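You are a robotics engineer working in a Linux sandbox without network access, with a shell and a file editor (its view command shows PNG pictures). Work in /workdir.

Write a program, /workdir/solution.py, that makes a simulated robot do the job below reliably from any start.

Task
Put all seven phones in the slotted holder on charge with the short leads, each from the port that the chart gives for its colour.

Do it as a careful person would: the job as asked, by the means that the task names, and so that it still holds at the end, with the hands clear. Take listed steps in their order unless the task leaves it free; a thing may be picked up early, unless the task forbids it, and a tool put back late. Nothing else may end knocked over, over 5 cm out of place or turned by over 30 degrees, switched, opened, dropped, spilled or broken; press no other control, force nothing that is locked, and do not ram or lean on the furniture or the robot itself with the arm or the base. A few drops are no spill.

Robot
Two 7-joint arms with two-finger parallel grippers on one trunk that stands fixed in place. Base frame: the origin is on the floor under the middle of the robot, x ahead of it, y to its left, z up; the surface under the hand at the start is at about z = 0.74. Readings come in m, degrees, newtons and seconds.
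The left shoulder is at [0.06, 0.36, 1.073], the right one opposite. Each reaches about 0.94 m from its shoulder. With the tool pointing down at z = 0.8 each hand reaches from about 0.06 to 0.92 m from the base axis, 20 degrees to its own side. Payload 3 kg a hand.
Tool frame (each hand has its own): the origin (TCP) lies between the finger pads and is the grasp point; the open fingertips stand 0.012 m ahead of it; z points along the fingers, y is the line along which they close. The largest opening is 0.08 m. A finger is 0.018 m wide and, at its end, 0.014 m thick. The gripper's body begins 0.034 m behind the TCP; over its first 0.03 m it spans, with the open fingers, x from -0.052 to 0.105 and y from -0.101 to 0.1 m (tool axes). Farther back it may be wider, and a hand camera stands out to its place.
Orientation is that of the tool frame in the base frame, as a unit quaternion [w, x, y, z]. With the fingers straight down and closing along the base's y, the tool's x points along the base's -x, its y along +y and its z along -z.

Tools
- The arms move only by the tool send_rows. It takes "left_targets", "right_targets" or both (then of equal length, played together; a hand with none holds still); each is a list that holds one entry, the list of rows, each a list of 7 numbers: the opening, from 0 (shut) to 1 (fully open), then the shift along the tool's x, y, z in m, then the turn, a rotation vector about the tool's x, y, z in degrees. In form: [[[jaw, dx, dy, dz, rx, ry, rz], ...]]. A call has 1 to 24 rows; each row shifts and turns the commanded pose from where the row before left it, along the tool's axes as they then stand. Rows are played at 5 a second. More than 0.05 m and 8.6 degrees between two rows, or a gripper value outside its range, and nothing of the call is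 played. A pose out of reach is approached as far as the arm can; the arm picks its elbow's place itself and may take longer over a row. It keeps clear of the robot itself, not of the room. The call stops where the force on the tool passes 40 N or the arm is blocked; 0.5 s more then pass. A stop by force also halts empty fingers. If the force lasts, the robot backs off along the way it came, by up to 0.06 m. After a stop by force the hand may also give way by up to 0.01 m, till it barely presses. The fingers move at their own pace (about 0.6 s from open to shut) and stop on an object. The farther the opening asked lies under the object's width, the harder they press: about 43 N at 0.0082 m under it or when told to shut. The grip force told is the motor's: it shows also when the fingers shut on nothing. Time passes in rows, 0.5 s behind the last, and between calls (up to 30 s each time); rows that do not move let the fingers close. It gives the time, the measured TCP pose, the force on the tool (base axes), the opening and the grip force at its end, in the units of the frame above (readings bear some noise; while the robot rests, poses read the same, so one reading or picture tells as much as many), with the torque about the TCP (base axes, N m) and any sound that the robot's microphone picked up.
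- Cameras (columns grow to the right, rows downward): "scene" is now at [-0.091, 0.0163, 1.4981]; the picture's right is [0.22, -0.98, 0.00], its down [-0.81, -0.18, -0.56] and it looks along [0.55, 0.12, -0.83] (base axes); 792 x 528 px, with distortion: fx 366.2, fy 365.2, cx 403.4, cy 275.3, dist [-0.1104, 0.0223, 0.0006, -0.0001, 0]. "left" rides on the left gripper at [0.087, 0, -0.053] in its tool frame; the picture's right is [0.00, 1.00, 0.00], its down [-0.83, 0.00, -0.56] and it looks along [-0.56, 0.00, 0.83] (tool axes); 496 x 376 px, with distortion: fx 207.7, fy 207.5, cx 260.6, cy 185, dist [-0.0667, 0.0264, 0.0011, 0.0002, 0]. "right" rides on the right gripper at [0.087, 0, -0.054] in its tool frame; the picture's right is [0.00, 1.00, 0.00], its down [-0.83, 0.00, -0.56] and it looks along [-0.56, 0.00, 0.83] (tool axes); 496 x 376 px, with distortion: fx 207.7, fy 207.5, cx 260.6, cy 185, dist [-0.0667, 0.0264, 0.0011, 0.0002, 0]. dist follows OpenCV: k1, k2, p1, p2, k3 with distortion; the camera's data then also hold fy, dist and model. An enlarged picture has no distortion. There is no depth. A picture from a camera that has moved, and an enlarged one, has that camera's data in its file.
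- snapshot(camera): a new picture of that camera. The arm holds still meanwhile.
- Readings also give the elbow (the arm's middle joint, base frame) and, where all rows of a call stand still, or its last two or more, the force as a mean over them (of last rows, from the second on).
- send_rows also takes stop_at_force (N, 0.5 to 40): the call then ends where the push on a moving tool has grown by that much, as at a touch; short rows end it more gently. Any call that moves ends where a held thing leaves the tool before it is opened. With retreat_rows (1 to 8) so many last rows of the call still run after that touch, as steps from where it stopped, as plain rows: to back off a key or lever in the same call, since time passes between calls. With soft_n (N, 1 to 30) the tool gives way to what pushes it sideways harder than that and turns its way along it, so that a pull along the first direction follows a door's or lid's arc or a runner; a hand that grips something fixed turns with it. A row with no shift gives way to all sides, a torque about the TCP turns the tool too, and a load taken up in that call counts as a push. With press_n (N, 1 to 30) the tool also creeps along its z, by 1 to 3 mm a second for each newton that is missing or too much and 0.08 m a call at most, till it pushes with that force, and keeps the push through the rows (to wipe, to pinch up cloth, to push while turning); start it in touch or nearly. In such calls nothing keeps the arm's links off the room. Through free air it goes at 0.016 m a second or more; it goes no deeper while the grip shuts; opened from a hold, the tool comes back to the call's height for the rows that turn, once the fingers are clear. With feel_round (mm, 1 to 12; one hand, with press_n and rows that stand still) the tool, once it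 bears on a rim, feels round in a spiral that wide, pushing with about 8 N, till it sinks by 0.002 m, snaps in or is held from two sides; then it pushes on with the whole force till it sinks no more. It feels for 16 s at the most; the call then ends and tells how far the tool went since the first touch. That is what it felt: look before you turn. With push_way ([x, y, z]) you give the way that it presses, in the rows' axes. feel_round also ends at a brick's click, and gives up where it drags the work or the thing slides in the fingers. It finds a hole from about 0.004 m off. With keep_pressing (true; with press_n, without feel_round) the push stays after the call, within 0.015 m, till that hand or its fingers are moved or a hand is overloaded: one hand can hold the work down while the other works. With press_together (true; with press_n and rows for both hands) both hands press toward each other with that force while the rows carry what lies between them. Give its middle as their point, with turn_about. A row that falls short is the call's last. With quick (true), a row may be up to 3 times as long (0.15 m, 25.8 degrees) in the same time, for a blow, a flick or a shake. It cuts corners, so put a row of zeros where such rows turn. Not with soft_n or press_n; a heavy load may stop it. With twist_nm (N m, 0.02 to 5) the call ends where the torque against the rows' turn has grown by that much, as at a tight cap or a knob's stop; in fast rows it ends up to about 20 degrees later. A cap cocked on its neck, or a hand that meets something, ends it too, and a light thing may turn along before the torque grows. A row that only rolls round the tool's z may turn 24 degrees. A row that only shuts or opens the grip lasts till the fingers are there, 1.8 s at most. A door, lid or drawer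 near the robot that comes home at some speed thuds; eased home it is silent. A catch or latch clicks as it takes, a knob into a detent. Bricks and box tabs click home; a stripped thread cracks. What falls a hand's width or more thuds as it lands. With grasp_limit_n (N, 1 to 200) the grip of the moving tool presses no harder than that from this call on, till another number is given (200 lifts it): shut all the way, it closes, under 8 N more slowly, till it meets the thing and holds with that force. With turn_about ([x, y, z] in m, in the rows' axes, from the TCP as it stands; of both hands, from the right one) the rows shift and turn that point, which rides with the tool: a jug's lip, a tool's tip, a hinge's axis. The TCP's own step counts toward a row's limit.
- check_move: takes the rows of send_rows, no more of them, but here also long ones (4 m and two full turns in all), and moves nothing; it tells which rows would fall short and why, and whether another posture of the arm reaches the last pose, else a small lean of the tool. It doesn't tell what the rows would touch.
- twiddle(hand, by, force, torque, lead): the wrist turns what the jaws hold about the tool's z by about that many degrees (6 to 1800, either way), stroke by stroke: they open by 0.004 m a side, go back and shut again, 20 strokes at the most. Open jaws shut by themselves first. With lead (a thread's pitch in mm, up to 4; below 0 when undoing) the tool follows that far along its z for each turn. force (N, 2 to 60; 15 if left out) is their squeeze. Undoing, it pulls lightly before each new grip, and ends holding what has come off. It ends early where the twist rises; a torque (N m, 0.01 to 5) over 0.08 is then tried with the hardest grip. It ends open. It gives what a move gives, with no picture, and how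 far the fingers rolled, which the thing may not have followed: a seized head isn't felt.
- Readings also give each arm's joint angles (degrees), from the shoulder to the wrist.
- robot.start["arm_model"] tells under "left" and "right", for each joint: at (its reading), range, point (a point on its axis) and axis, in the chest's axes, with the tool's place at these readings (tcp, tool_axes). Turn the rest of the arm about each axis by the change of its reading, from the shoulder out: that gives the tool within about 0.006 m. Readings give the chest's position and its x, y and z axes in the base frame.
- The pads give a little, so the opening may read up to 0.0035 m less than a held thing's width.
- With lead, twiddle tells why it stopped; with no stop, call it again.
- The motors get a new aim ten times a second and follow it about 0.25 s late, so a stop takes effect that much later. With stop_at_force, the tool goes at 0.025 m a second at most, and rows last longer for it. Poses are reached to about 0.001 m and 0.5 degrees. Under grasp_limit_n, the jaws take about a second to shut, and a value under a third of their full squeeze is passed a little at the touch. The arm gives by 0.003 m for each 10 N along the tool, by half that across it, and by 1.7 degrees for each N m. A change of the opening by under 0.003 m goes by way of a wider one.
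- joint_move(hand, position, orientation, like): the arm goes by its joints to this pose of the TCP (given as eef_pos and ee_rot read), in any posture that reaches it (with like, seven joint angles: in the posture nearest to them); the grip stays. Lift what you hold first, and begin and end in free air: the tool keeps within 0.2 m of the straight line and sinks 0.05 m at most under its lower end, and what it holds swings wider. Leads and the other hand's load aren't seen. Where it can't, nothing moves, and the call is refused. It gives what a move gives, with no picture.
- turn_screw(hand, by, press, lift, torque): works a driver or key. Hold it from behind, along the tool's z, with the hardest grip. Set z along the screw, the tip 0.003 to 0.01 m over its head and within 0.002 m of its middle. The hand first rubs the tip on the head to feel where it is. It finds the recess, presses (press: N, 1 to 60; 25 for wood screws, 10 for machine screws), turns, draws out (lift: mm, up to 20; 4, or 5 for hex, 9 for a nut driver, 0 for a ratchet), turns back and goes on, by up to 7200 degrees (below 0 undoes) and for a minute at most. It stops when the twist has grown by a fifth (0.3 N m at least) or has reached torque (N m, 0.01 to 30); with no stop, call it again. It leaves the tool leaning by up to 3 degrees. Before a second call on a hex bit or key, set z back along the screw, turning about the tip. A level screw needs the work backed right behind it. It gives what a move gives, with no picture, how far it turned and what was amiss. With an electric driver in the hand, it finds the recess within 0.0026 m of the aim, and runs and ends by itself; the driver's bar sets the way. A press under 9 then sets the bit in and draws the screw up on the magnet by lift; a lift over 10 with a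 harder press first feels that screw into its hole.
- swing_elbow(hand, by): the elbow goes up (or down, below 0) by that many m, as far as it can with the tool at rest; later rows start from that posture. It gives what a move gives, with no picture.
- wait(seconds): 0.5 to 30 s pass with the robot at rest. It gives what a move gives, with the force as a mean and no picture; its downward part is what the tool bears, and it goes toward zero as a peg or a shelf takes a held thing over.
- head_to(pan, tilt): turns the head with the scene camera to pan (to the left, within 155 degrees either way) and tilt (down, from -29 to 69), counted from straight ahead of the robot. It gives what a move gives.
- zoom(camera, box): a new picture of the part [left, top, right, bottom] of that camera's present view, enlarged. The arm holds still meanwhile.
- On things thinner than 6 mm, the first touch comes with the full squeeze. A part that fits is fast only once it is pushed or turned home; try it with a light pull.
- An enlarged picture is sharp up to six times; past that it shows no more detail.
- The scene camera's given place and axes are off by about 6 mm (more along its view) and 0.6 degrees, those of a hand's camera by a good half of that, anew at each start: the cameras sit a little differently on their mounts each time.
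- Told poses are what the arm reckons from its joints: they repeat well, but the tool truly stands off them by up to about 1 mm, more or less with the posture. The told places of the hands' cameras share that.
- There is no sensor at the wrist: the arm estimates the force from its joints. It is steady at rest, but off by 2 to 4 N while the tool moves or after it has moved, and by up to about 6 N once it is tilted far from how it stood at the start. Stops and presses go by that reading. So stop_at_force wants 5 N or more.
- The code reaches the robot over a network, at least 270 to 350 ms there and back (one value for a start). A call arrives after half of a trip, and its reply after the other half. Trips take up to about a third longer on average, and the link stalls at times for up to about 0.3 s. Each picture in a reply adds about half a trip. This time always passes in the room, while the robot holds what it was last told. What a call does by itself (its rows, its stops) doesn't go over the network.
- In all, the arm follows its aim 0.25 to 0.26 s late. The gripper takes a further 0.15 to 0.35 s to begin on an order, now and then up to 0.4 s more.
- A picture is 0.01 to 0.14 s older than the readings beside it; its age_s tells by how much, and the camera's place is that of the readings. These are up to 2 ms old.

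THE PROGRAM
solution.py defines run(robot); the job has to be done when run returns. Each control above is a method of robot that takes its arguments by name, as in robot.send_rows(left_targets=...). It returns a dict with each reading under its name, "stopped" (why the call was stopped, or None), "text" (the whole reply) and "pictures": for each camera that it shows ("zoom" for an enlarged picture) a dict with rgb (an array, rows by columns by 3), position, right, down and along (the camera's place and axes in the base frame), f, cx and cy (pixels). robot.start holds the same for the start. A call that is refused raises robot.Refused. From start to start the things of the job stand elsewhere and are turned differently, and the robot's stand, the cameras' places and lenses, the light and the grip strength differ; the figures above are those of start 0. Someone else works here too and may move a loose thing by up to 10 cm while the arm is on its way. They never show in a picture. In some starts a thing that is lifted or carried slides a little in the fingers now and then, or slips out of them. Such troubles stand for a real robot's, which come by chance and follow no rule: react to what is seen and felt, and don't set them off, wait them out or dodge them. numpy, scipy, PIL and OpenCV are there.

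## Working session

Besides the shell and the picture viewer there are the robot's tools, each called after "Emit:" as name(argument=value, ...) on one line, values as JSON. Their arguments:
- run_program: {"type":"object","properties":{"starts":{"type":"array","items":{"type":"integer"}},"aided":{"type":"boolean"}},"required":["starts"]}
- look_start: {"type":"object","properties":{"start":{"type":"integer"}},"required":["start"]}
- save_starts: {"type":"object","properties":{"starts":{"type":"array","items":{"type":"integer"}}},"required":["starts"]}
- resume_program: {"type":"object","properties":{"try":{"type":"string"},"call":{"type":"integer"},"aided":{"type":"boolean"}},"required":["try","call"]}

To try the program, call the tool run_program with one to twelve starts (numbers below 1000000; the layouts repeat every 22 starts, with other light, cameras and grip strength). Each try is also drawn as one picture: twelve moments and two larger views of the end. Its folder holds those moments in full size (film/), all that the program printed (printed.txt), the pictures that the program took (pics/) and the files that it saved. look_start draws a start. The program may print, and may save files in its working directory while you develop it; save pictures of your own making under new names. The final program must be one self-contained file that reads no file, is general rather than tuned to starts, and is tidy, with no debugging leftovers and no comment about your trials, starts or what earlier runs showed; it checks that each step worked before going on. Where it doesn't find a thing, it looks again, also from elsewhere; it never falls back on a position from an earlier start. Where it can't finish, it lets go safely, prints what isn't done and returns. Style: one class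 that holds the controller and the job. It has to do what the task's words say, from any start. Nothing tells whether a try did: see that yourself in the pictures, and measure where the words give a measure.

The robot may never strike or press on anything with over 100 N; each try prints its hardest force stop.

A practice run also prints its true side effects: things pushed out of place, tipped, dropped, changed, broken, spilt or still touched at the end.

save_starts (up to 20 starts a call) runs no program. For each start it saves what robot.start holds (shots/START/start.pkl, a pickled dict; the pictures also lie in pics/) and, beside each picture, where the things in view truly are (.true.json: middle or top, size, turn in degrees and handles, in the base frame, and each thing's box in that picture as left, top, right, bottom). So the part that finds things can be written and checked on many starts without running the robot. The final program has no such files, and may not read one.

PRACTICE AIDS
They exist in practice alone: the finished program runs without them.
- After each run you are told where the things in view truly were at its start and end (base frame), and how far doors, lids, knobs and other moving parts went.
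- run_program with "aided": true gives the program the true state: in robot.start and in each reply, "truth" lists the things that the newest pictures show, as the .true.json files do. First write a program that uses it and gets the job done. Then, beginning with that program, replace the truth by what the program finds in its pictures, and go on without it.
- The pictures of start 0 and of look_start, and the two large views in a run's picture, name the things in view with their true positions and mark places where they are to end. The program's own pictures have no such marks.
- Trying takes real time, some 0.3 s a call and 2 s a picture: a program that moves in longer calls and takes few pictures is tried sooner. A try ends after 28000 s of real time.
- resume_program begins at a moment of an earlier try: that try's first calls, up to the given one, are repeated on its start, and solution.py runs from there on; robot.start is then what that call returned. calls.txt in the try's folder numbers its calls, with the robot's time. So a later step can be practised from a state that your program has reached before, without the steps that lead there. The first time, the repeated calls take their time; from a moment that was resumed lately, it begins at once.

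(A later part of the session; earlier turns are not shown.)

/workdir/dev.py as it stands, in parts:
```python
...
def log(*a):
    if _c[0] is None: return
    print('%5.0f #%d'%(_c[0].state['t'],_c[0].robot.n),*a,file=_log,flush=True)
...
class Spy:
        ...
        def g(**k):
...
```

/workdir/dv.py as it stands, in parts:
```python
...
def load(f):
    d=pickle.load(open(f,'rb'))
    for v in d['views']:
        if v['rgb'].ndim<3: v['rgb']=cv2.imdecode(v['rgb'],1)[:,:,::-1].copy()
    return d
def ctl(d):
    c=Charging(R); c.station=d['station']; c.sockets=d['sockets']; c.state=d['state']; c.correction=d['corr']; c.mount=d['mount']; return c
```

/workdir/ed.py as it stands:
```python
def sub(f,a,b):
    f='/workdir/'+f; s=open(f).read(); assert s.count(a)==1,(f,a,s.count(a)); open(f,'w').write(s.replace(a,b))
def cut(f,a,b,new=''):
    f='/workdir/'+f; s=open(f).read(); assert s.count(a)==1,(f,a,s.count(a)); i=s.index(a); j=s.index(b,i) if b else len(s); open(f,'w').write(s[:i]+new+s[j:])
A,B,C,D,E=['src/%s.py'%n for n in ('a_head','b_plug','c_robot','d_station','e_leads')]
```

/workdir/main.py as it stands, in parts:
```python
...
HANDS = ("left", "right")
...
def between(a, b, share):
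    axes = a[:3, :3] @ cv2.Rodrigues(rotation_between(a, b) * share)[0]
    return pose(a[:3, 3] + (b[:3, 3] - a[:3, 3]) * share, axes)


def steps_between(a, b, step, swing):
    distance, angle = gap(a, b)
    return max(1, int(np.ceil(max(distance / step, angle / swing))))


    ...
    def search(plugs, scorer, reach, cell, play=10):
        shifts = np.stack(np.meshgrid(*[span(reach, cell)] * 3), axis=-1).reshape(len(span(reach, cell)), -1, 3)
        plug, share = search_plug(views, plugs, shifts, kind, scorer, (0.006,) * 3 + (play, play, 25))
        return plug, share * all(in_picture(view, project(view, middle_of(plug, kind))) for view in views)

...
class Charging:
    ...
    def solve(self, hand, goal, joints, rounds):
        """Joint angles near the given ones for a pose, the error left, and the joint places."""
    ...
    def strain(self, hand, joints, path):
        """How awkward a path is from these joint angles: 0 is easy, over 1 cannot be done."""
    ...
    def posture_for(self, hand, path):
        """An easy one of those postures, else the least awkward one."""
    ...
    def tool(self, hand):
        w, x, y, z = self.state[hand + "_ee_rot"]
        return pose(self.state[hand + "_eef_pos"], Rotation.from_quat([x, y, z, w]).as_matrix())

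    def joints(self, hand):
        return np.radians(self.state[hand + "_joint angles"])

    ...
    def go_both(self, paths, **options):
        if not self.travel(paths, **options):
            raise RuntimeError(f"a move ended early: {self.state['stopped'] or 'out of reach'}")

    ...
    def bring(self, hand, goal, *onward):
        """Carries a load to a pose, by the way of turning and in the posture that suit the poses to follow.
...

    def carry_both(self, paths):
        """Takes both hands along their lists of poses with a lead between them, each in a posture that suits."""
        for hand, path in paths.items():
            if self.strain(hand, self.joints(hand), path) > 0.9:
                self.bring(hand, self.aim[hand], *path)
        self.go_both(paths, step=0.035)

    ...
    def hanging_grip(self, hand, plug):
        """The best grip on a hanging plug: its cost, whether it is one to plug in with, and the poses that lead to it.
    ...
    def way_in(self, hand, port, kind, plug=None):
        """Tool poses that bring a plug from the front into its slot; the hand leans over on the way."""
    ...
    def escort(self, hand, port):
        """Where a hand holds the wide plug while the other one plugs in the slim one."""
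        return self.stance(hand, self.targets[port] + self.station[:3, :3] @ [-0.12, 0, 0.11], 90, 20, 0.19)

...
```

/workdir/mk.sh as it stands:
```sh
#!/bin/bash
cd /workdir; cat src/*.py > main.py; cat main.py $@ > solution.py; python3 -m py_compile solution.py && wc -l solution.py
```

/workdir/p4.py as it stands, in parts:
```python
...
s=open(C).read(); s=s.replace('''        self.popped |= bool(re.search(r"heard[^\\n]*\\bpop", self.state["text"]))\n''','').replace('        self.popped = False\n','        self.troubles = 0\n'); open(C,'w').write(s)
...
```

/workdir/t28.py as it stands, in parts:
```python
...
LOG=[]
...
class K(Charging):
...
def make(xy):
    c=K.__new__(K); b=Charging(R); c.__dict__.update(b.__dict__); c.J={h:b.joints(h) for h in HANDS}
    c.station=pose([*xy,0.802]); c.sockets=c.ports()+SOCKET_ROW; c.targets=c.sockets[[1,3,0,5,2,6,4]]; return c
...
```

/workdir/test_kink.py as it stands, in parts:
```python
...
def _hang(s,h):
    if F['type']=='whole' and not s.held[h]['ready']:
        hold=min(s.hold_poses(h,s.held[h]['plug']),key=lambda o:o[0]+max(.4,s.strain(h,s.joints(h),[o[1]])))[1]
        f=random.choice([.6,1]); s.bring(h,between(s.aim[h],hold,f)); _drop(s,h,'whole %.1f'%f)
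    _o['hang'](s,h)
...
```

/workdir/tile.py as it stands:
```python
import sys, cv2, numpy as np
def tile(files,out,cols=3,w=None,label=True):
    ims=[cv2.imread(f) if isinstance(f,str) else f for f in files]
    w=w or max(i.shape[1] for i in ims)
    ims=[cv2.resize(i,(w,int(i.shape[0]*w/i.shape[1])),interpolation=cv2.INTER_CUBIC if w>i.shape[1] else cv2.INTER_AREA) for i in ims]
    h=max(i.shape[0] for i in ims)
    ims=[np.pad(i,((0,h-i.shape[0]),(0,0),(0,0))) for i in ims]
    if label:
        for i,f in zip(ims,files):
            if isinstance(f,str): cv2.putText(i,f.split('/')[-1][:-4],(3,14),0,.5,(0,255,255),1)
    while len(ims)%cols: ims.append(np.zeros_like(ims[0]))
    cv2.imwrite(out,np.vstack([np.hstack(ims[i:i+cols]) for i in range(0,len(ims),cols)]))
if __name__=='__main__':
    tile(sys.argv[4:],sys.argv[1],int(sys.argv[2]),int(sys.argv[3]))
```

```bash
cd /workdir; p(){ grep -E "^($2) " runs/026_start$1/moves.txt | cut -c1-260; echo; }; p 25 "60[6-9]|61[0-5]"; p 29 "16[6-9]|37[4-7]"; p 55 "42[2-3]|44[2-3]|64[2-3]"; p 32 "299|300"; p 53 "29[12]"; p 23 "8[5-9]|9[0-9]|10[0-6]"; p 29 "8[89]|9[0-9]|10[0-7]"
```

```text
606 1142.0 send_ r n4 p[0.486, 0.011, 0.833] q[17, 26, 19, 128, 97, 31, -148] F[-0.6, 0.1, 2.8] w0.0360  (1 31) 
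607 1143.7 send_ r n1 p[0.486, 0.012, 0.833] q[17, 26, 19, 128, 97, 31, -148] F[0.1, 0.8, 3.0] w0.0061  
608 1148.5 send_ l n18 p[0.481, -0.03, 0.85] q[14, 25, 25, 128, 92, 28, -141] F[0.5, 0.5, -0.9] w0.0000 r n18 p[0.481, -0.088, 1.143] q[16, -11, 16, 120, 3, 71, -60] F[1.4, 0.5, 1.2] w0.0014 stopped in row 18 (left hand): the held thing left the tool; the comm
612 1151.4 send_ l n1 p[0.481, -0.03, 0.85] q[14, 25, 25, 128, 92, 28, -141] F[0.9, 0.2, -1.2] w0.0119  
613 1152.9 send_ l n3 p[0.461, -0.0, 0.926] q[11, 9, 26, 137, 86, 34, -130] F[0.6, 0.9, -1.2] w0.0119  (6 32) 
614 1154.3 send_ r n1 p[0.481, -0.088, 1.142] q[16, -11, 16, 120, 3, 70, -60] F[-0.1, 0.2, 1.3] w0.0137  heard: thud 
615 1157.0 joint l n0 p[0.456, 0.226, 1.003] q[7, -23, 9, 157, 43, 36, -61] F[-0.5, 1.3, -1.0] w0.0119  

166 312.1 send_ l n1 p[0.436, 0.002, 0.827] q[-46, 79, 59, 135, -85, 8, -30] F[2.8, 1.3, 0.1] w0.0070  
167 315.4 send_ l n12 p[0.525, 0.255, 1.051] q[-86, 64, 106, 134, -46, 68, -45] F[1.3, -1.8, -0.3] w0.0070 r n12 p[0.506, 0.064, 1.016] q[26, 9, 18, 121, -4, 36, 2] F[-1.5, -0.2, -0.7] w0.0055  (8 12) (15 29) 
168 317.9 send_ r n6 p[0.505, 0.064, 1.016] q[32, 13, 14, 111, -8, 53, 49] F[-1.1, 0.0, -0.2] w0.0000 stopped in row 6 (right hand): the held thing left the tool; the commanded pose is now the measured one (9 38) heard: thud 
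374 690.6 joint r n0 p[0.505, -0.012, 1.016] q[20, 5, 18, 122, -6, 49, 43] F[-0.2, -0.8, 0.1] w0.0055  
375 692.0 send_ r n2 p[0.485, -0.062, 1.066] q[19, -7, 17, 128, -1, 54, 36] F[-0.1, 0.0, -0.4] w0.0055  (6 51) 
376 695.5 send_ l n18 p[0.431, 0.119, 0.971] q[-75, 56, 100, 149, -55, 48, -24] F[1.0, 0.2, -0.1] w0.0070 r n18 p[0.43, -0.078, 0.963] q[34, -8, 1, 149, 34, 32, -82] F[-1.1, 0.3, 0.2] w0.0000 stopped in row 14 (right hand): the held thing left the tool; the co

422 771.5 send_ l n1 p[0.434, -0.029, 0.829] q[6, 27, 35, 132, 98, 26, -153] F[-0.3, 0.6, 0.0] w0.0070  
423 776.2 send_ l n18 p[0.43, 0.068, 1.136] q[-3, -21, 37, 126, 14, 70, -62] F[1.0, 0.4, 0.2] w0.0000 r n18 p[0.431, 0.004, 0.856] q[-46, 73, 64, 137, -92, 12, -6] F[-1.3, 2.6, 1.4] w0.0109 stopped in row 18 (left hand): the held thing left the tool; the comma
442 808.4 send_ l n1 p[0.439, -0.025, 0.827] q[10, 27, 33, 131, 121, 20, -172] F[-0.7, 0.3, -0.6] w0.0073  
443 811.1 send_ l n18 p[0.433, 0.048, 0.919] q[5, 1, 35, 146, 63, 22, -107] F[-0.7, -1.2, 0.5] w0.0000 r n18 p[0.451, -0.086, 1.034] q[-63, 62, 105, 134, -52, 69, -50] F[-3.3, 1.2, 0.2] w0.0109 stopped in row 10 (left hand): the held thing left the tool; the c
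642 1168.8 send_ l n1 p[0.437, -0.029, 0.83] q[4, 28, 36, 132, 97, 26, -154] F[-0.1, 1.9, -0.6] w0.0070  
643 1173.1 send_ l n18 p[0.432, 0.075, 1.086] q[-1, -20, 34, 135, 20, 59, -67] F[2.6, 0.9, -1.3] w0.0000 r n18 p[0.432, -0.029, 0.888] q[-52, 61, 71, 143, -75, 17, -14] F[-1.9, -0.9, 3.2] w0.0109 stopped in row 18 (left hand): the held thing left the tool; the

299 572.8 send_ r n1 p[0.576, 0.001, 0.832] q[3, 36, 28, 115, 69, 29, -130] F[1.1, 0.1, 2.5] w0.0053  
300 576.7 send_ l n18 p[0.581, 0.053, 0.931] q[0, 18, 28, 123, 33, 32, -91] F[-1.9, 0.7, -0.3] w0.0149 r n18 p[0.58, -0.103, 1.02] q[13, 6, 10, 120, 16, 49, -76] F[1.7, 0.8, 1.4] w0.0000 stopped in row 16 (right hand): the held thing left the tool; the command

291 536.0 send_ r n1 p[0.525, 0.002, 0.835] q[8, 30, 25, 123, 82, 30, -138] F[2.3, -1.1, -1.9] w0.0054  
292 538.5 send_ l n18 p[0.555, 0.06, 1.051] q[4, 6, 25, 116, 12, 57, -107] F[-0.1, 0.8, 0.9] w0.0150 r n18 p[0.528, -0.062, 0.91] q[12, 13, 17, 132, 54, 31, -108] F[2.3, 0.6, -1.5] w0.0000 stopped in row 9 (right hand): the held thing left the tool; the comman

85 171.9 send_ r n2 p[0.484, 0.141, 1.065] q[38, 18, 14, 97, -9, 63, 56] F[-0.2, 1.2, -0.5] w0.0157  (6 62) 
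86 175.8 joint r n0 p[0.459, 0.039, 0.963] q[19, 7, 24, 132, 24, 30, -66] F[-0.2, 1.1, -0.8] w0.0157  
87 179.4 send_ l n12 p[0.468, 0.23, 0.927] q[-20, -10, 40, 153, 9, 30, 11] F[0.3, 1.7, -0.5] w0.0073  (12 29) 
88 181.2 joint l n0 p[0.476, 0.229, 0.917] q[-28, -10, 49, 159, 7, 13, 15] F[1.7, -0.1, -0.6] w0.0073  
89 joint_move REFUSED it found no way there; nothing moved
90 182.9 send_ l n2 p[0.484, 0.229, 0.907] q[-60, -11, 78, 163, -11, -6, 32] F[0.1, 0.5, -0.2] w0.0073  (22 3) 
91 joint_move REFUSED it found no way there; nothing moved
92 184.5 send_ l n2 p[0.491, 0.229, 0.898] q[-84, -21, 105, 165, -9, -26, 38] F[1.3, -0.5, 0.8] w0.0073  (17 16) 
93 joint_move REFUSED it found no way there; nothing moved
97 188.5 send_ l n3 p[0.446, 0.229, 0.979] q[-16, -26, 39, 173, -8, -7, 33] F[1.5, 0.0, 0.2] w0.0073  (32 7) 
98 189.8 send_ r n1 p[0.459, 0.039, 0.962] q[19, 7, 24, 132, 24, 30, -66] F[0.0, 0.9, -0.9] w0.0276  
99 192.7 joint r n0 p[0.45, -0.35, 1.08] q[5, -28, -4, 146, -2, 62, 3] F[0.0, 1.6, -0.1] w0.0276  
100 196.2 joint r n0 p[0.46, 0.039, 0.962] q[26, 7, 18, 132, 26, 30, -68] F[1.1, -0.2, -0.1] w0.0276  
101 198.6 joint l n0 p[0.468, 0.229, 0.928] q[13, -8, 5, 154, -2, 30, 19] F[0.8, -0.6, 0.3] w0.0073  
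102 200.6 joint l n0 p[0.476, 0.229, 0.918] q[37, -7, -23, 158, -27, 14, 39] F[-0.2, 0.5, 0.4] w0.0073  
103 202.9 joint l n0 p[0.484, 0.229, 0.908] q[65, -3, -57, 154, -79, 6, 85] F[0.6, -0.1, 0.7] w0.0073  
104 205.3 joint l n0 p[0.492, 0.229, 0.897] q[99, -47, -91, 155, -119, 47, 100] F[0.5, 0.0, 1.0] w0.0073  
105 206.8 joint l n0 p[0.498, 0.229, 0.888] q[100, -64, -96, 158, -141, 62, 103] F[1.7, -0.5, 0.9] w0.0073  

88 167.3 send_ r n2 p[0.486, 0.091, 1.065] q[-15, 29, 73, 105, -35, 67, 69] F[0.3, 2.2, -0.1] w0.0160  (8 68) 
89 171.8 joint r n0 p[0.459, -0.012, 0.962] q[11, 2, 29, 138, 29, 31, -74] F[-0.5, 0.5, -0.8] w0.0160  
90 175.3 send_ l n12 p[0.468, 0.178, 0.927] q[-21, -7, 47, 150, 6, 30, 21] F[1.2, 0.9, -0.6] w0.0070  (13 29) 
91 177.1 joint l n0 p[0.477, 0.179, 0.917] q[-35, -7, 60, 155, -2, 14, 29] F[0.2, 0.0, 1.3] w0.0070  
92 179.5 joint l n0 p[0.484, 0.178, 0.908] q[-72, -5, 88, 153, -62, 3, 79] F[0.5, -0.6, 0.4] w0.0070  
93 joint_move REFUSED it found no way there; nothing moved
97 183.8 send_ l n3 p[0.445, 0.178, 0.994] q[5, -24, 23, 163, -13, 15, 39] F[0.1, 1.0, -0.3] w0.0070  (56 5) 
98 185.0 send_ r n1 p[0.459, -0.012, 0.962] q[11, 2, 29, 138, 28, 31, -74] F[-0.3, 0.6, 0.7] w0.0277  
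99 187.9 joint r n0 p[0.449, -0.35, 1.08] q[5, -28, -4, 146, -2, 63, 3] F[-1.0, 0.8, 0.8] w0.0277  
100 190.8 joint r n0 p[0.459, -0.011, 0.962] q[24, 2, 16, 138, 30, 31, -75] F[-0.3, 0.4, 1.0] w0.0277  
101 192.3 send_ l n3 p[0.469, 0.178, 0.927] q[10, -5, 14, 150, -1, 30, 25] F[1.0, -0.4, 0.0] w0.0070  (6 20) 
102 194.0 joint l n0 p[0.475, 0.178, 0.919] q[-7, -5, 31, 154, -10, 18, 34] F[0.0, 1.2, 0.3] w0.0070  
103 195.9 joint l n0 p[0.481, 0.178, 0.912] q[-35, -3, 55, 155, -42, 8, 61] F[0.9, 0.8, 0.9] w0.0070  
104 198.4 joint l n0 p[0.488, 0.178, 0.904] q[-64, 10, 80, 149, -96, 17, 105] F[-0.1, -0.1, 0.4] w0.0070  
105 200.5 joint l n0 p[0.493, 0.179, 0.896] q[-70, 49, 87, 152, -121, 54, 107] F[-0.6, -0.8, -0.5] w0.0070  
106 202.0 joint l n0 p[0.499, 0.179, 0.887] q[-69, 65, 84, 156, -138, 70, 106] F[-0.4, -0.1, 0.1] w0.0070  
```

```bash
cd /workdir; cat > t53.py <<'E'
from dv import *
np.set_printoptions(precision=0,suppress=True,linewidth=200)
for run,t0,t1 in(('026_start23',800,885),('026_start25',1240,1305)):
  for f in sorted(glob.glob('runs/%s/k*_hang.pkl'%run)):
    d=load(f)
    if not t0<d['state']['t']<t1: continue
    c=ctl(d); c.aim={h:c.tool(h) for h in HANDS}; plug,kind,spot=d['rest']; hand='left'
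    cost,ready,(b,g)=c.hanging_grip(hand,plug)
    q=c.joints(hand); here=c.tool(hand); out=[]
    for goal in(b,g):
        n=steps_between(here,goal,.05,10)
        for k in range(1,n+1): q,e,_=c.solve(hand,between(here,goal,k/n),q,8)
        out+=[np.degrees(q),'%.3f'%e]; here=goal
    print(f[5:-9],'%.0f'%cost,ready,np.degrees(c.joints(hand)),*out,'post %.2f'%c.posture_for(hand,[b,g])[0],g[:3,3]*1000,g[:3,2]*100)
print(np.degrees(c.arm['left']['range']).T)
E
python3 t53.py
```

```text
026_start23/k043 5 True [-56.  63. 121. 122. -50.  98. -63.] [-75.  91.  66. 147. -89.  33. -25.] 0.000 [-68.  93.  65. 143. -94.  32. -19.] 0.000 post 0.30 [434.  72. 831.] [ -0. -74. -67.]
026_start23/k044 87 False [-76.  66.  90. 151. -67.  46. -23.] [ -64.   96.   60.  138. -150.   14.   -4.] 0.000 [ -60.   99.   62.  136. -153.   18.   -1.] 0.011 post 0.91 [424.  12. 833.] [ 31. -84. -44.]
026_start23/k045 87 False [-76.  66.  90. 151. -67.  46. -23.] [ -64.   96.   60.  138. -150.   14.   -4.] 0.000 [ -60.   99.   61.  136. -154.   18.   -1.] 0.011 post 0.91 [424.  12. 833.] [ 31. -84. -44.]
026_start23/k046 26 True [-76.  66.  90. 151. -67.  46. -23.] [-67.  99.  63. 138. -50.  31. -57.] 0.018 [-61.  99.  64. 136. -50.  27. -55.] 0.004 post 0.30 [437.  25. 831.] [-26. -90. -35.]
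026_start23/k047 26 True [-76.  66.  90. 151. -67.  46. -23.] [-67.  99.  63. 137. -50.  32. -58.] 0.018 [-61.  99.  64. 136. -50.  28. -56.] 0.003 post 0.30 [437.  25. 831.] [-26. -90. -35.]
026_start23/k048 26 True [-76.  66.  90. 151. -67.  46. -23.] [-68.  99.  62. 140. -53.  29. -54.] 0.015 [-62.  99.  64. 138. -54.  25. -51.] 0.003 post 0.30 [429.  20. 840.] [-24. -90. -35.]
026_start23/k049 26 True [-76.  66.  90. 151. -67.  46. -23.] [-67.  99.  63. 139. -53.  30. -55.] 0.015 [-61.  99.  64. 138. -53.  26. -53.] 0.002 post 0.30 [430.  20. 840.] [-25. -90. -36.]
026_start23/k050 25 True [-76.  66.  90. 151. -67.  46. -23.] [-68.  99.  64. 141. -55.  30. -54.] 0.010 [-62.  99.  65. 140. -57.  27. -50.] 0.001 post 0.30 [416.  16. 854.] [-26. -89. -36.]
026_start23/k051 25 True [-76.  66.  90. 151. -67.  46. -23.] [-68.  99.  64. 141. -55.  31. -54.] 0.010 [-62.  99.  65. 140. -56.  27. -51.] 0.001 post 0.30 [416.  16. 854.] [-26. -89. -36.]
026_start25/k071 47 True [-63.  65.  86. 139. -65.  45. -23.] [-49.  99.  74. 116. -42.  40. -98.] 0.017 [-46.  99.  73. 118. -42.  36. -96.] 0.001 post 0.30 [522. -26. 845.] [-30. -86. -40.]
026_start25/k072 47 True [-63.  65.  86. 139. -65.  45. -23.] [-49.  99.  74. 116. -42.  40. -98.] 0.017 [-46.  99.  73. 118. -42.  36. -96.] 0.001 post 0.30 [522. -26. 845.] [-30. -87. -40.]
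026_start25/k073 27 True [-63.  65.  86. 139. -65.  45. -23.] [-47.  87.  61. 128. -94.   8. -37.] 0.000 [ -41.   88.   62.  124. -102.    7.  -27.] 0.000 post 0.31 [478. -38. 832.] [  7. -85. -52.]
026_start25/k074 25 True [-63.  65.  86. 139. -65.  45. -23.] [ -48.   92.   61.  124. -124.    4.   -9.] 0.000 [ -45.   97.   63.  121. -127.    9.   -7.] 0.000 post 0.40 [476. -38. 831.] [ 17. -88. -45.]
026_start25/k075 27 True [-63.  65.  86. 139. -65.  45. -23.] [ -52.   99.   62.  125. -137.    6.    1.] 0.001 [ -47.   99.   64.  122. -141.    8.    6.] 0.025 post 0.44 [468. -35. 836.] [ 22. -90. -38.]
026_start25/k076 27 True [-63.  65.  86. 139. -65.  45. -23.] [ -52.   98.   62.  125. -135.    5.   -1.] 0.001 [ -47.   99.   64.  122. -140.    8.    4.] 0.024 post 0.44 [468. -34. 836.] [ 21. -90. -38.]
026_start25/k077 26 True [-63.  65.  86. 139. -65.  45. -23.] [ -52.   93.   63.  128. -130.    6.   -4.] 0.001 [ -48.   98.   65.  126. -133.   10.   -3.] 0.000 post 0.44 [460. -30. 849.] [ 19. -89. -42.]
026_start25/k078 28 True [-63.  65.  86. 139. -65.  45. -23.] [ -53.   97.   62.  127. -135.    5.   -2.] 0.001 [ -49.   99.   64.  124. -139.    8.    2.] 0.018 post 0.45 [460. -30. 848.] [ 21. -90. -38.]
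[[-164.  -99. -164.    6. -164.  -33. -209.]
 [ 164.   99.  164.  174.  164.  179.  119.]]
```

```bash
cd /workdir; python3 - <<'E'
import glob,re,collections
for f in sorted(glob.glob('runs/02[26]_start*/log.txt')):
    L=open(f).read().splitlines(); port=None; out=[]; st=L[0].split('[')[1].split(']')[0].split()[:2] if '[' in L[0] else L[0]
    for l in L:
        if 'yaw' in l and '[' in l and 'truth' not in l and 'gripped' not in l and port is None: st=l.split('[')[1].split(']')[0].split()[:2]
        m=re.search(r' step (\d)',l)
        if m: port=m.group(1)
        if 'choose' in l and port=='1': out.append(l[l.index('{'):].replace("'",''))
        m=re.search(r'touch (\w+) wide',l)
        if m: out.append(port+m.group(1)[0])
        if 'refused' in l: out.append('REF')
        if 'rise' in l: out.append('rise')
    print(f[5:-8],st,' '.join(out))
E
grep -h "bring" runs/026_start*/log.txt | awk '{print $4,$5,$6,$7}' | sort | uniq -c | sort -k3 -n | tail -25
```

```text
022_start11 ['567.7', '-34.1'] {lw: 1.65, ls: 1.98, rw: 1.98, rs: 1.65} 1l 2l 3l 4l 5l 6l 7l
022_start14 ['569.1', '64.2'] {lw: 1.45, ls: 1.87, rw: 1.87, rs: 1.45} 1l 2l 3l 4l 5l 6l 7l
022_start15 ['567.8', '114.7'] {lw: 1.42, ls: 1.78, rw: 1.78, rs: 1.42} REF REF REF REF 1l 2l 3l 4l 5l 6l 7l
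022_start16 ['567.8', '64.8'] {lw: 1.46, ls: 1.88, rw: 1.88, rs: 1.46} {lw: 1.46, ls: 1.88, rw: 1.88, rs: 1.46} REF REF 1l 2l 3l 4l 5l 6l 7l
022_start17 ['568.4', '64.2'] {lw: 1.45, ls: 1.88, rw: 1.88, rs: 1.45} REF REF 1l 2l 3l 4l 5l 6l 7l
022_start18 ['668.5', '65.'] {lw: 1.4, ls: 1.66, rw: 1.66, rs: 1.4} 1l 2l 3l 4l 5l 6l
022_start19 ['667.4', '65.1'] {lw: 1.4, ls: 1.67, rw: 1.67, rs: 1.4} 1l 2l 3l 4l 5l 6l
022_start24 ['568.', '-85.4'] {lw: 1.72, ls: 1.99, rw: 1.99, rs: 1.72} 1l 2l 3l 4l 5l 6l 7l
022_start27 ['668.2', '-36.1'] {lw: 1.4, ls: 1.65, rw: 1.65, rs: 1.4} 1l 2l 3l 4l 5l 6l 7l
022_start34 ['717.5', '15.1'] {lw: 1.4, ls: 1.65, rw: 1.65, rs: 1.4} 1l 2l 3l 4l 5l 6l 7l
022_start8 ['567.1', '65.6'] {lw: 1.47, ls: 1.88, rw: 1.88, rs: 1.47} 1l 2l 3l 4l 5r 6l 7l
022_start9 ['667.8', '-35.'] {lw: 1.4, ls: 1.65, rw: 1.65, rs: 1.4} 1l 2l 3l 4l 5l 6l 7l
026_start22 ['569.', '65.5'] {lw: 1.47, ls: 1.86, rw: 1.86, rs: 1.47} 1l 2l 3l 4l 5l 6l 7l
026_start23 ['568.4', '114.7'] {lw: 1.42, ls: 1.78, rw: 1.78, rs: 1.42} REF REF REF 1l 2l 3l 4l 5l 6l 7l
026_start25 ['619.', '-34.5'] {lw: 1.45, ls: 1.77, rw: 1.77, rs: 1.45} 1l 2l 3l 4l 5l 6l 7l
026_start26 ['568.9', '64.7'] {lw: 1.44, ls: 1.87, rw: 1.87, rs: 1.44} 1l 2l 3l 4l 5l 6l 7l
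026_start28 ['668.3', '-34.5'] {lw: 1.4, ls: 1.65, rw: 1.65, rs: 1.4} 1l 2l 3l 4l 5l 6l 7l
026_start29 ['568.1', '64.5'] {lw: 1.46, ls: 1.87, rw: 1.87, rs: 1.46} REF 1l 2l 3l 4l 5l 6l 7l
026_start32 ['718.5', '-35.5'] {lw: 1.4, ls: 1.65, rw: 1.65, rs: 1.4} 1l 2l 3l 4l 5l 6l 7l
026_start35 ['717.6', '65.7'] {lw: 1.4, ls: 1.65, rw: 1.65, rs: 1.4} 1l 2l 3l 4l 5l 6l 7l
026_start40 ['667.3', '64.4'] {lw: 1.4, ls: 1.68, rw: 1.68, rs: 1.4} 1l 2l 3l 4l 5l 6l 7l
026_start41 ['668.4', '66.8'] {lw: 1.4, ls: 1.65, rw: 1.65, rs: 1.4} 1l 2l 3l 4l 5l 6l 7l
026_start53 ['668.2', '-34.7'] {lw: 1.4, ls: 1.65, rw: 1.65, rs: 1.4} 1l 2l 3l 4l 5l 6l 7l
026_start55 ['568.8', '-35.5'] {lw: 1.65, ls: 1.97, rw: 1.97, rs: 1.65} 1l 2l 3l 4l 5l 6l 7l
      3 left 0.79 stages 4
      1 left 0.80 stages 1
      1 left 0.80 stages 2
      3 left 0.80 stages 4
      1 left 0.81 stages 3
      1 right 0.81 1 
      3 left 0.81 stages 2
      3 left 0.81 stages 4
      1 left 0.82 stages 4
      1 left 0.83 stages 4
      1 left 0.83 stages 5
      1 left 0.84 stages 2
      3 left 0.84 stages 4
      2 left 0.87 stages 2
      1 left 0.88 stages 2
      1 left 0.89 stages 2
      1 left 0.89 stages 3
      3 left 0.89 stages 4
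      2 left 0.91 stages 2
      1 left 0.92 stages 2
      1 left 0.92 stages 3
      1 left 0.93 stages 3
      4 left 0.93 stages 4
      4 left 0.94 stages 4
      3 left 0.95 stages 4
```

```bash
cd /workdir; for r in 022_start15 022_start16 022_start17 022_start14 026_start22 026_start26; do echo $r; n=$(grep "step 1 \['slim'\]" runs/$r/log.txt | head -1 | sed 's/.*#\([0-9]*\).*/\1/'); awk -v n=$n '$1>n+1 && $1<n+12' runs/$r/moves.txt | sed 's/F\[.*//' | cut -c1-110 | grep -v " r n"; done; grep -c TROUBLE runs/022_start1[567]/log.txt
```

```text
022_start15
87 166.1 send_ l n12 p[0.469, 0.228, 0.927] q[-20, -10, 40, 154, 10, 29, 11] 
88 167.8 joint l n0 p[0.476, 0.229, 0.917] q[-28, -9, 49, 159, 7, 13, 16] 
89 joint_move REFUSED it found no way there; nothing moved
90 169.5 send_ l n2 p[0.484, 0.229, 0.908] q[-59, -11, 78, 163, -11, -6, 32] 
91 joint_move REFUSED it found no way there; nothing moved
92 171.4 send_ l n2 p[0.491, 0.229, 0.898] q[-84, -22, 105, 165, -10, -26, 38] 
93 joint_move REFUSED it found no way there; nothing moved
022_start16
137 251.2 send_ l n12 p[0.469, 0.179, 0.927] q[-18, -7, 43, 150, 5, 30, 20] 
138 252.9 joint l n0 p[0.477, 0.179, 0.917] q[-33, -7, 58, 155, -5, 14, 30] 
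139 255.4 joint l n0 p[0.484, 0.179, 0.907] q[-73, -6, 90, 153, -63, 3, 79] 
140 joint_move REFUSED it found no way there; nothing moved
144 259.7 send_ l n3 p[0.445, 0.179, 0.992] q[5, -23, 23, 163, -13, 15, 39] 
022_start17
89 158.8 send_ l n12 p[0.469, 0.179, 0.927] q[-17, -6, 43, 150, 5, 30, 21] 
90 160.4 joint l n0 p[0.477, 0.178, 0.917] q[-31, -6, 56, 155, -6, 14, 31] 
91 162.8 joint l n0 p[0.484, 0.178, 0.907] q[-74, -6, 91, 153, -64, 2, 81] 
92 joint_move REFUSED it found no way there; nothing moved
96 166.6 send_ l n3 p[0.446, 0.178, 0.992] q[4, -23, 23, 163, -13, 15, 40] 
022_start14
86 155.9 send_ l n12 p[0.471, 0.179, 0.927] q[-16, -6, 41, 150, 3, 30, 22] 
87 157.5 joint l n0 p[0.478, 0.178, 0.917] q[-31, -6, 56, 155, -7, 14, 32] 
88 160.2 joint l n0 p[0.485, 0.178, 0.907] q[-59, 2, 75, 151, -76, 10, 89] 
89 162.8 joint l n0 p[0.493, 0.179, 0.897] q[-70, 46, 88, 152, -117, 51, 105] 
90 164.5 joint l n0 p[0.5, 0.178, 0.887] q[-70, 68, 83, 156, -139, 71, 104] 
92 166.2 send_ l n2 p[0.5, 0.178, 0.86] q[-67, 68, 78, 155, -143, 71, 106] 
95 168.8 send_ l n3 p[0.56, 0.178, 0.847] q[-62, 71, 74, 145, -146, 67, 104] 
026_start22
90 170.3 send_ l n12 p[0.47, 0.178, 0.928] q[-76, 27, 97, 147, -46, 41, 57] 
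91 172.6 joint l n0 p[0.485, 0.179, 0.907] q[-72, 47, 91, 150, -98, 50, 92] 
92 174.6 joint l n0 p[0.5, 0.179, 0.887] q[-70, 69, 83, 156, -139, 72, 103] 
94 176.2 send_ l n2 p[0.5, 0.179, 0.859] q[-68, 69, 78, 155, -144, 72, 105] 
97 178.8 send_ l n3 p[0.557, 0.179, 0.845] q[-62, 71, 75, 145, -144, 67, 102] 
98 180.8 send_ l n8 p[0.558, 0.179, 0.834] q[-62, 72, 73, 144, -146, 67, 103] 
99 184.8 send_ l n3 p[0.556, 0.179, 0.827] q[-61, 72, 72, 144, -150, 68, 105] 
026_start26
86 171.2 send_ l n12 p[0.471, 0.178, 0.928] q[-18, -6, 43, 150, 4, 30, 22] 
87 173.2 joint l n0 p[0.477, 0.179, 0.918] q[-32, -7, 58, 155, -5, 14, 30] 
88 175.9 joint l n0 p[0.485, 0.179, 0.908] q[-61, 2, 76, 151, -75, 9, 88] 
89 178.6 joint l n0 p[0.493, 0.179, 0.898] q[-70, 46, 88, 152, -117, 50, 105] 
90 180.3 joint l n0 p[0.5, 0.179, 0.887] q[-69, 65, 84, 156, -138, 69, 106] 
92 182.3 send_ l n2 p[0.5, 0.179, 0.859] q[-66, 65, 78, 154, -143, 69, 108] 
95 185.4 send_ l n3 p[0.559, 0.179, 0.845] q[-61, 67, 74, 144, -144, 65, 106] 
runs/022_start15/log.txt:1
runs/022_start16/log.txt:2
runs/022_start17/log.txt:2
```

```bash
cd /workdir; cat t28.py; cat t50.py
```

```text
# dry run of the choreography with a kinematic stand-in
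from dv import *
import main,time,sys
LOG=[]
main.log=lambda *a:LOG.append(' '.join(map(str,a))); main.keep=lambda *a:0
class K(Charging):
    def joints(s,h): return s.J[h]
    def tool(s,h): return s.aim[h]
    def move_joints(s,h,g,j): s.J[h]=j; s.aim[h]=g
    def travel(s,paths,**o):
        for h,p in paths.items():
            st=s.strain(h,s.J[h],list(p)); 
            if st>.7: LOG.append('%s:%s%.2f'%(s.tag,h[0],st))
            here=s.aim[h]
            for g in p:
                n=steps_between(here,g,.04,8)
                for k in range(n): s.J[h]=s.solve(h,between(here,g,(k+1)/n),s.J[h],8)[0]
                here=g
            s.aim[h]=here
        return True
    def stages(s,h,g,j,p):
        o=Charging.stages(s,h,g,j,p)
        if p>.031 and (not o or len(o)>2): LOG.append('j:%s%s'%(s.tag,len(o)))
        return o
    def grip(s,h,o): pass
    def holding(s,h): return True
    def wide_look(s): return 0
K.aim={}
def make(xy):
    c=K.__new__(K); b=Charging(R); c.__dict__.update(b.__dict__); c.J={h:b.joints(h) for h in HANDS}
    c.station=pose([*xy,0.802]); c.sockets=c.ports()+SOCKET_ROW; c.targets=c.sockets[[1,3,0,5,2,6,4]]; return c
K.inspect=lambda s,h:0
def press(s,h,a,seated): s.go(h,seated); return True
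K.press_in=press
K.measure_hanging=lambda s,h,k:pose(s.spot(h)-Z*.01,turn(Z,-90*SIDE[h]+(24*SIDE[h] if s.held[OTHER[h]]['ready'] else 0))@axes_of(-Z,-Y))
K.width=lambda s,h:.007
for xy in ((0.568,0.115),(0.568,0.065),(0.568,-0.085),(0.618,-0.035),(0.718,0.065),(0.718,-0.085)):
    c=make(xy); c.tag=''; print(xy)
    for n,port in enumerate(range(7)):
        LOG.clear(); c.held={}
        for h in HANDS: c.rest(h)
        sh={(h,k):c.share_cost(port,h,k) for h in HANDS for k in PLUGS}; opts=[]
        for (h,k),s in sh.items():
            sd=1 if k=='wide' else -1; plug=c.mat()@lying(k,np.array([-.22+.03*n,.19*sd,0]),90*sd); path=c.pick_path(h,plug,k)
            for pen,hold in c.hold_poses(h,inverse(path[1])@plug): opts.append((s+pen+max(.4,c.posture_for(h,path+[hold])[0]),h,k,plug,path+[hold]))
        cost,h,k,plug,path=min(opts,key=lambda o:o[0])
        try:
            c.tag='pick'; c.jump(h,*path); c.go(h,*path[1:4]); c.held[h]={'kind':k,'plug':inverse(path[1])@plug,'ready':False}
            for c.tag in 'hang','over','slim','wide': c.advance(port)
        except RuntimeError as e: LOG.append('ERR %s %s'%(c.tag,e))
        print('  ',port+1,h[0],k,'%.2f/%.2f'%(cost,sh[h,k]),*[l.strip().replace('bring ','b').replace('stages ','S') for l in LOG if not l.startswith(('step','  taken'))],sep=' ')
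# offline smoke test of take_hanging on saved pictures
src=open('t28.py').read(); exec(src[:src.index('K.inspect')])
main.truth=lambda *a:0
d=load('runs/024_start6/k035_hang.pkl'); E=load('runs/024_start6/k059_hang.pkl')
c=make(d['station'][:2,3]); c.station=d['station']; c.tag=''
for h in HANDS: c.rest(h)
class Rb:
    def wait(s,**k): return c.state
c.robot=Rb(); up=[0]
def look(s,cam,*a): return dict([v for v in (E if s.aim['left'][2,3]>up[0] else d)['views'] if v['camera']==cam][0])
K.look=look; K.width=lambda s,h:.0057; K.send=lambda s,*a,**k:True
c.held['left']={'kind':'wide','plug':inverse(rear_grip(90))@pose(axes=turn(Z,90)),'ready':False}
c.hang('left'); up[0]=c.aim['left'][2,3]+.05; LOG.clear()
try: c.take_hanging('right')
finally: print(*LOG,sep='\n')
```

```bash
cd /workdir; cat > p12.py <<'E'
from ed import *
cut(C,"    def carry_both(self, paths):","        self.go_both(paths, step=0.035)",'''    def limber(self, hand, *path):
        """Changes an arm's posture with the tool at rest, if it could hardly follow these poses otherwise."""
        if self.strain(hand, self.joints(hand), path) > 0.9:
            self.bring(hand, self.aim[hand], *path)

    def carry_both(self, paths):
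        """Takes both hands along their lists of poses with a lead between them, each in a posture that suits."""
        for hand, path in paths.items():
            self.limber(hand, *path)
''')
E
python3 p12.py; ./mk.sh dev.py; cat > t54.py <<'E'
src=open('t28.py').read(); exec(src[:src.index('K.inspect')])
np.set_printoptions(precision=0,suppress=True,linewidth=200)
REC=[]
def mj(s,h,g,j):
    q=np.degrees(np.linspace(s.J[h],j,9)); REC.append((q[:,5].min(),q[:,3].max())); s.J[h]=j; s.aim[h]=g
K.move_joints=mj
for xy in ((0.568,0.115),(0.568,0.065),(0.568,-0.035),(0.568,-0.085),(0.618,-0.035),(0.668,.065),(0.718,-0.085)):
    c=make(xy); c.tag=''; print(xy)
    for h,k in(('left','wide'),('right','slim'),('right','wide'),('left','slim')):
      line=[]
      for port in (0,2,4,6):
        out=[]
        for v in (0,1):
            front,far,near,above,seated=c.way_in(h,port,k)
            e=c.escort(h,port); c.aim[h]=e; c.J[h]=c.solve(h,e,np.radians(np.array([15,10,5,130,0,50,-70])*1.),60)[0]
            c.bring(h,front); REC.clear(); LOG.clear()
            if v: c.limber(h,far,seated)
            n=len(REC); c.bring(h,far,seated); st=c.strain(h,c.J[h],[seated])
            out.append('%d+%d q6 %2.0f s%.2f'%(n,len(REC)-n,min([r[0] for r in REC]+[99]),st))
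        line.append('p%d '%(port+1)+(out[0] if out[0]==out[1] else ' > '.join(out)))
      print('  ',h[0],k,' | '.join(line))
E
time python3 t54.py
```

```text
1783 solution.py
(0.568, 0.115)
   l wide p1 0+5 q6  7 s0.68 > 3+0 q6 30 s0.71 | p3 0+5 q6 10 s0.73 > 7+0 q6 31 s0.75 | p5 0+4 q6 23 s0.79 > 4+1 q6 33 s0.79 | p7 0+4 q6 30 s0.82 > 4+1 q6 37 s0.82
   r slim p1 0+0 q6 99 s0.66 | p3 0+1 q6 43 s0.63 | p5 0+1 q6 29 s0.69 | p7 0+4 q6 46 s0.63 > 4+1 q6 53 s0.63
   r wide p1 0+4 q6 48 s0.71 > 1+3 q6 53 s0.71 | p3 0+4 q6 41 s0.77 > 4+1 q6 46 s0.77 | p5 0+4 q6 35 s0.81 > 4+1 q6 41 s0.81 | p7 0+4 q6 29 s0.82 > 4+1 q6 36 s0.82
   l slim p1 0+3 q6 26 s0.47 > 3+0 q6 45 s0.55 | p3 0+3 q6 25 s0.43 > 3+0 q6 45 s0.48 | p5 0+5 q6 25 s0.52 > 5+0 q6 46 s0.61 | p7 0+4 q6 30 s0.58 > 5+0 q6 47 s0.62
(0.568, 0.065)
   l wide p1 0+4 q6  4 s0.70 > 5+1 q6 30 s0.70 | p3 0+4 q6 20 s0.77 > 4+0 q6 32 s0.82 | p5 0+4 q6 28 s0.81 > 4+1 q6 35 s0.81 | p7 0+4 q6 34 s0.81 > 3+1 q6 39 s0.81
   r slim p1 0+1 q6 29 s0.68 | p3 0+0 q6 99 s0.65 | p5 0+4 q6 48 s0.62 | p7 0+4 q6 41 s0.63 > 4+1 q6 51 s0.63
   r wide p1 0+4 q6 44 s0.75 | p3 0+4 q6 37 s0.80 > 4+1 q6 42 s0.80 | p5 0+4 q6 31 s0.82 > 4+1 q6 38 s0.82 | p7 0+4 q6 25 s0.80 > 4+1 q6 34 s0.80
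   l slim p1 0+5 q6 25 s0.53 > 5+0 q6 46 s0.63 | p3 0+4 q6 22 s0.49 > 4+0 q6 45 s0.57 | p5 0+5 q6 25 s0.57 > 5+1 q6 46 s0.57 | p7 0+4 q6 37 s0.61 > 4+0 q6 49 s0.66
(0.568, -0.035)
   l wide p1 0+4 q6 22 s0.79 > 4+1 q6 33 s0.79 | p3 0+4 q6 30 s0.82 > 4+1 q6 37 s0.82 | p5 0+4 q6 36 s0.81 > 3+1 q6 41 s0.81 | p7 0+4 q6 42 s0.78 > 3+1 q6 46 s0.78
   r slim p1 0+4 q6 43 s0.63 > 4+1 q6 52 s0.63 | p3 0+4 q6 46 s0.63 > 4+1 q6 54 s0.63 | p5 0+4 q6 39 s0.62 > 4+1 q6 50 s0.62 | p7 0+4 q6 30 s0.59 > 5+0 q6 47 s0.63
   r wide p1 0+4 q6 36 s0.81 > 4+1 q6 41 s0.81 | p3 0+4 q6 29 s0.82 > 4+1 q6 37 s0.82 | p5 0+4 q6 23 s0.79 > 4+1 q6 33 s0.79 | p7 0+5 q6 11 s0.74 > 6+0 q6 31 s0.76
   l slim p1 0+4 q6 34 s0.61 > 4+0 q6 48 s0.65 | p3 0+6 q6 28 s0.58 > 5+0 q6 47 s0.62 | p5 0+4 q6 39 s0.62 > 4+1 q6 50 s0.62 | p7 0+4 q6 45 s0.63 > 4+1 q6 53 s0.63
(0.568, -0.085)
   l wide p1 0+4 q6 27 s0.81 > 4+1 q6 35 s0.81 | p3 0+4 q6 34 s0.81 > 3+1 q6 39 s0.81 | p5 0+4 q6 40 s0.79 > 3+1 q6 44 s0.79 | p7 0+4 q6 46 s0.73 > 3+1 q6 50 s0.73
   r slim p1 0+4 q6 38 s0.62 > 4+1 q6 49 s0.62 | p3 0+4 q6 42 s0.63 > 4+1 q6 51 s0.63 | p5 0+4 q6 33 s0.60 > 4+0 q6 48 s0.65 | p7 0+5 q6 26 s0.55 > 5+1 q6 46 s0.55
   r wide p1 0+4 q6 32 s0.82 > 4+1 q6 38 s0.82 | p3 0+4 q6 25 s0.81 > 4+1 q6 34 s0.81 | p5 0+5 q6 16 s0.76 > 4+0 q6 31 s0.80 | p7 0+5 q6 -1 s0.68 > 5+1 q6 30 s0.68
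   l slim p1 0+4 q6 40 s0.62 > 4+1 q6 50 s0.62 | p3 0+4 q6 36 s0.61 > 4+0 q6 49 s0.66 | p5 0+4 q6 43 s0.63 > 4+1 q6 52 s0.63 | p7 0+4 q6 49 s0.61
(0.618, -0.035)
   l wide p1 0+5 q6 24 s0.69 > 4+0 q6 35 s0.73 | p3 0+4 q6 31 s0.71 > 4+1 q6 39 s0.71 | p5 0+4 q6 36 s0.70 > 4+1 q6 43 s0.70 | p7 0+4 q6 42 s0.67 > 4+1 q6 48 s0.67
   r slim p1 0+4 q6 44 s0.53 | p3 0+4 q6 47 s0.56 | p5 0+4 q6 41 s0.52 > 4+0 q6 52 s0.58 | p7 0+4 q6 32 s0.49 > 4+0 q6 49 s0.53
   r wide p1 0+4 q6 37 s0.70 > 4+1 q6 43 s0.70 | p3 0+4 q6 30 s0.71 > 4+1 q6 39 s0.71 | p5 0+5 q6 24 s0.69 > 4+0 q6 35 s0.74 | p7 0+5 q6 17 s0.64 > 4+0 q6 33 s0.65
   l slim p1 0+4 q6 37 s0.50 > 4+0 q6 50 s0.55 | p3 0+4 q6 32 s0.48 > 4+0 q6 49 s0.52 | p5 0+4 q6 41 s0.52 > 4+0 q6 52 s0.57 | p7 0+4 q6 47 s0.55
(0.668, 0.065)
   l wide p1 0+5 q6 17 s0.56 > 4+0 q6 34 s0.56 | p3 0+5 q6 23 s0.57 > 4+0 q6 37 s0.61 | p5 0+4 q6 30 s0.60 > 4+1 q6 40 s0.60 | p7 0+4 q6 35 s0.63 > 4+1 q6 44 s0.63
   r slim p1 0+2 q6 30 s0.48 | p3 0+2 q6 33 s0.41 | p5 0+0 q6 99 s0.51 | p7 0+0 q6 99 s0.63
   r wide p1 0+2 q6 26 s0.68 > 1+0 q6 55 s0.66 | p3 0+4 q6 39 s0.67 > 4+0 q6 48 s0.66 | p5 0+4 q6 33 s0.61 > 4+1 q6 43 s0.61 | p7 0+5 q6 27 s0.60 > 4+1 q6 39 s0.60
   l slim p1 0+5 q6 28 s0.48 > 4+0 q6 49 s0.44 | p3 0+3 q6 27 s0.47 > 4+0 q6 48 s0.46 | p5 0+5 q6 31 s0.49 > 4+0 q6 50 s0.44 | p7 0+4 q6 40 s0.54
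(0.718, -0.085)
   l wide p1 0+5 q6 30 s0.63 | p3 0+3 q6 36 s0.63 | p5 0+2 q6 17 s0.60 | p7 0+2 q6 27 s0.41
   r slim p1 0+0 q6 99 s0.34 | p3 0+0 q6 99 s0.39 | p5 0+0 q6 99 s0.34 | p7 0+3 q6 34 s0.39
   r wide p1 0+3 q6 34 s0.64 | p3 0+5 q6 29 s0.62 | p5 0+5 q6 23 s0.57 | p7 0+5 q6 18 s0.55 > 4+0 q6 37 s0.54
   l slim p1 0+0 q6 99 s0.36 | p3 0+0 q6 99 s0.31 | p5 0+0 q6 99 s0.41 | p7 0+0 q6 99 s0.49
real	0m57.276s
user	0m56.342s
sys	0m0.137s
```

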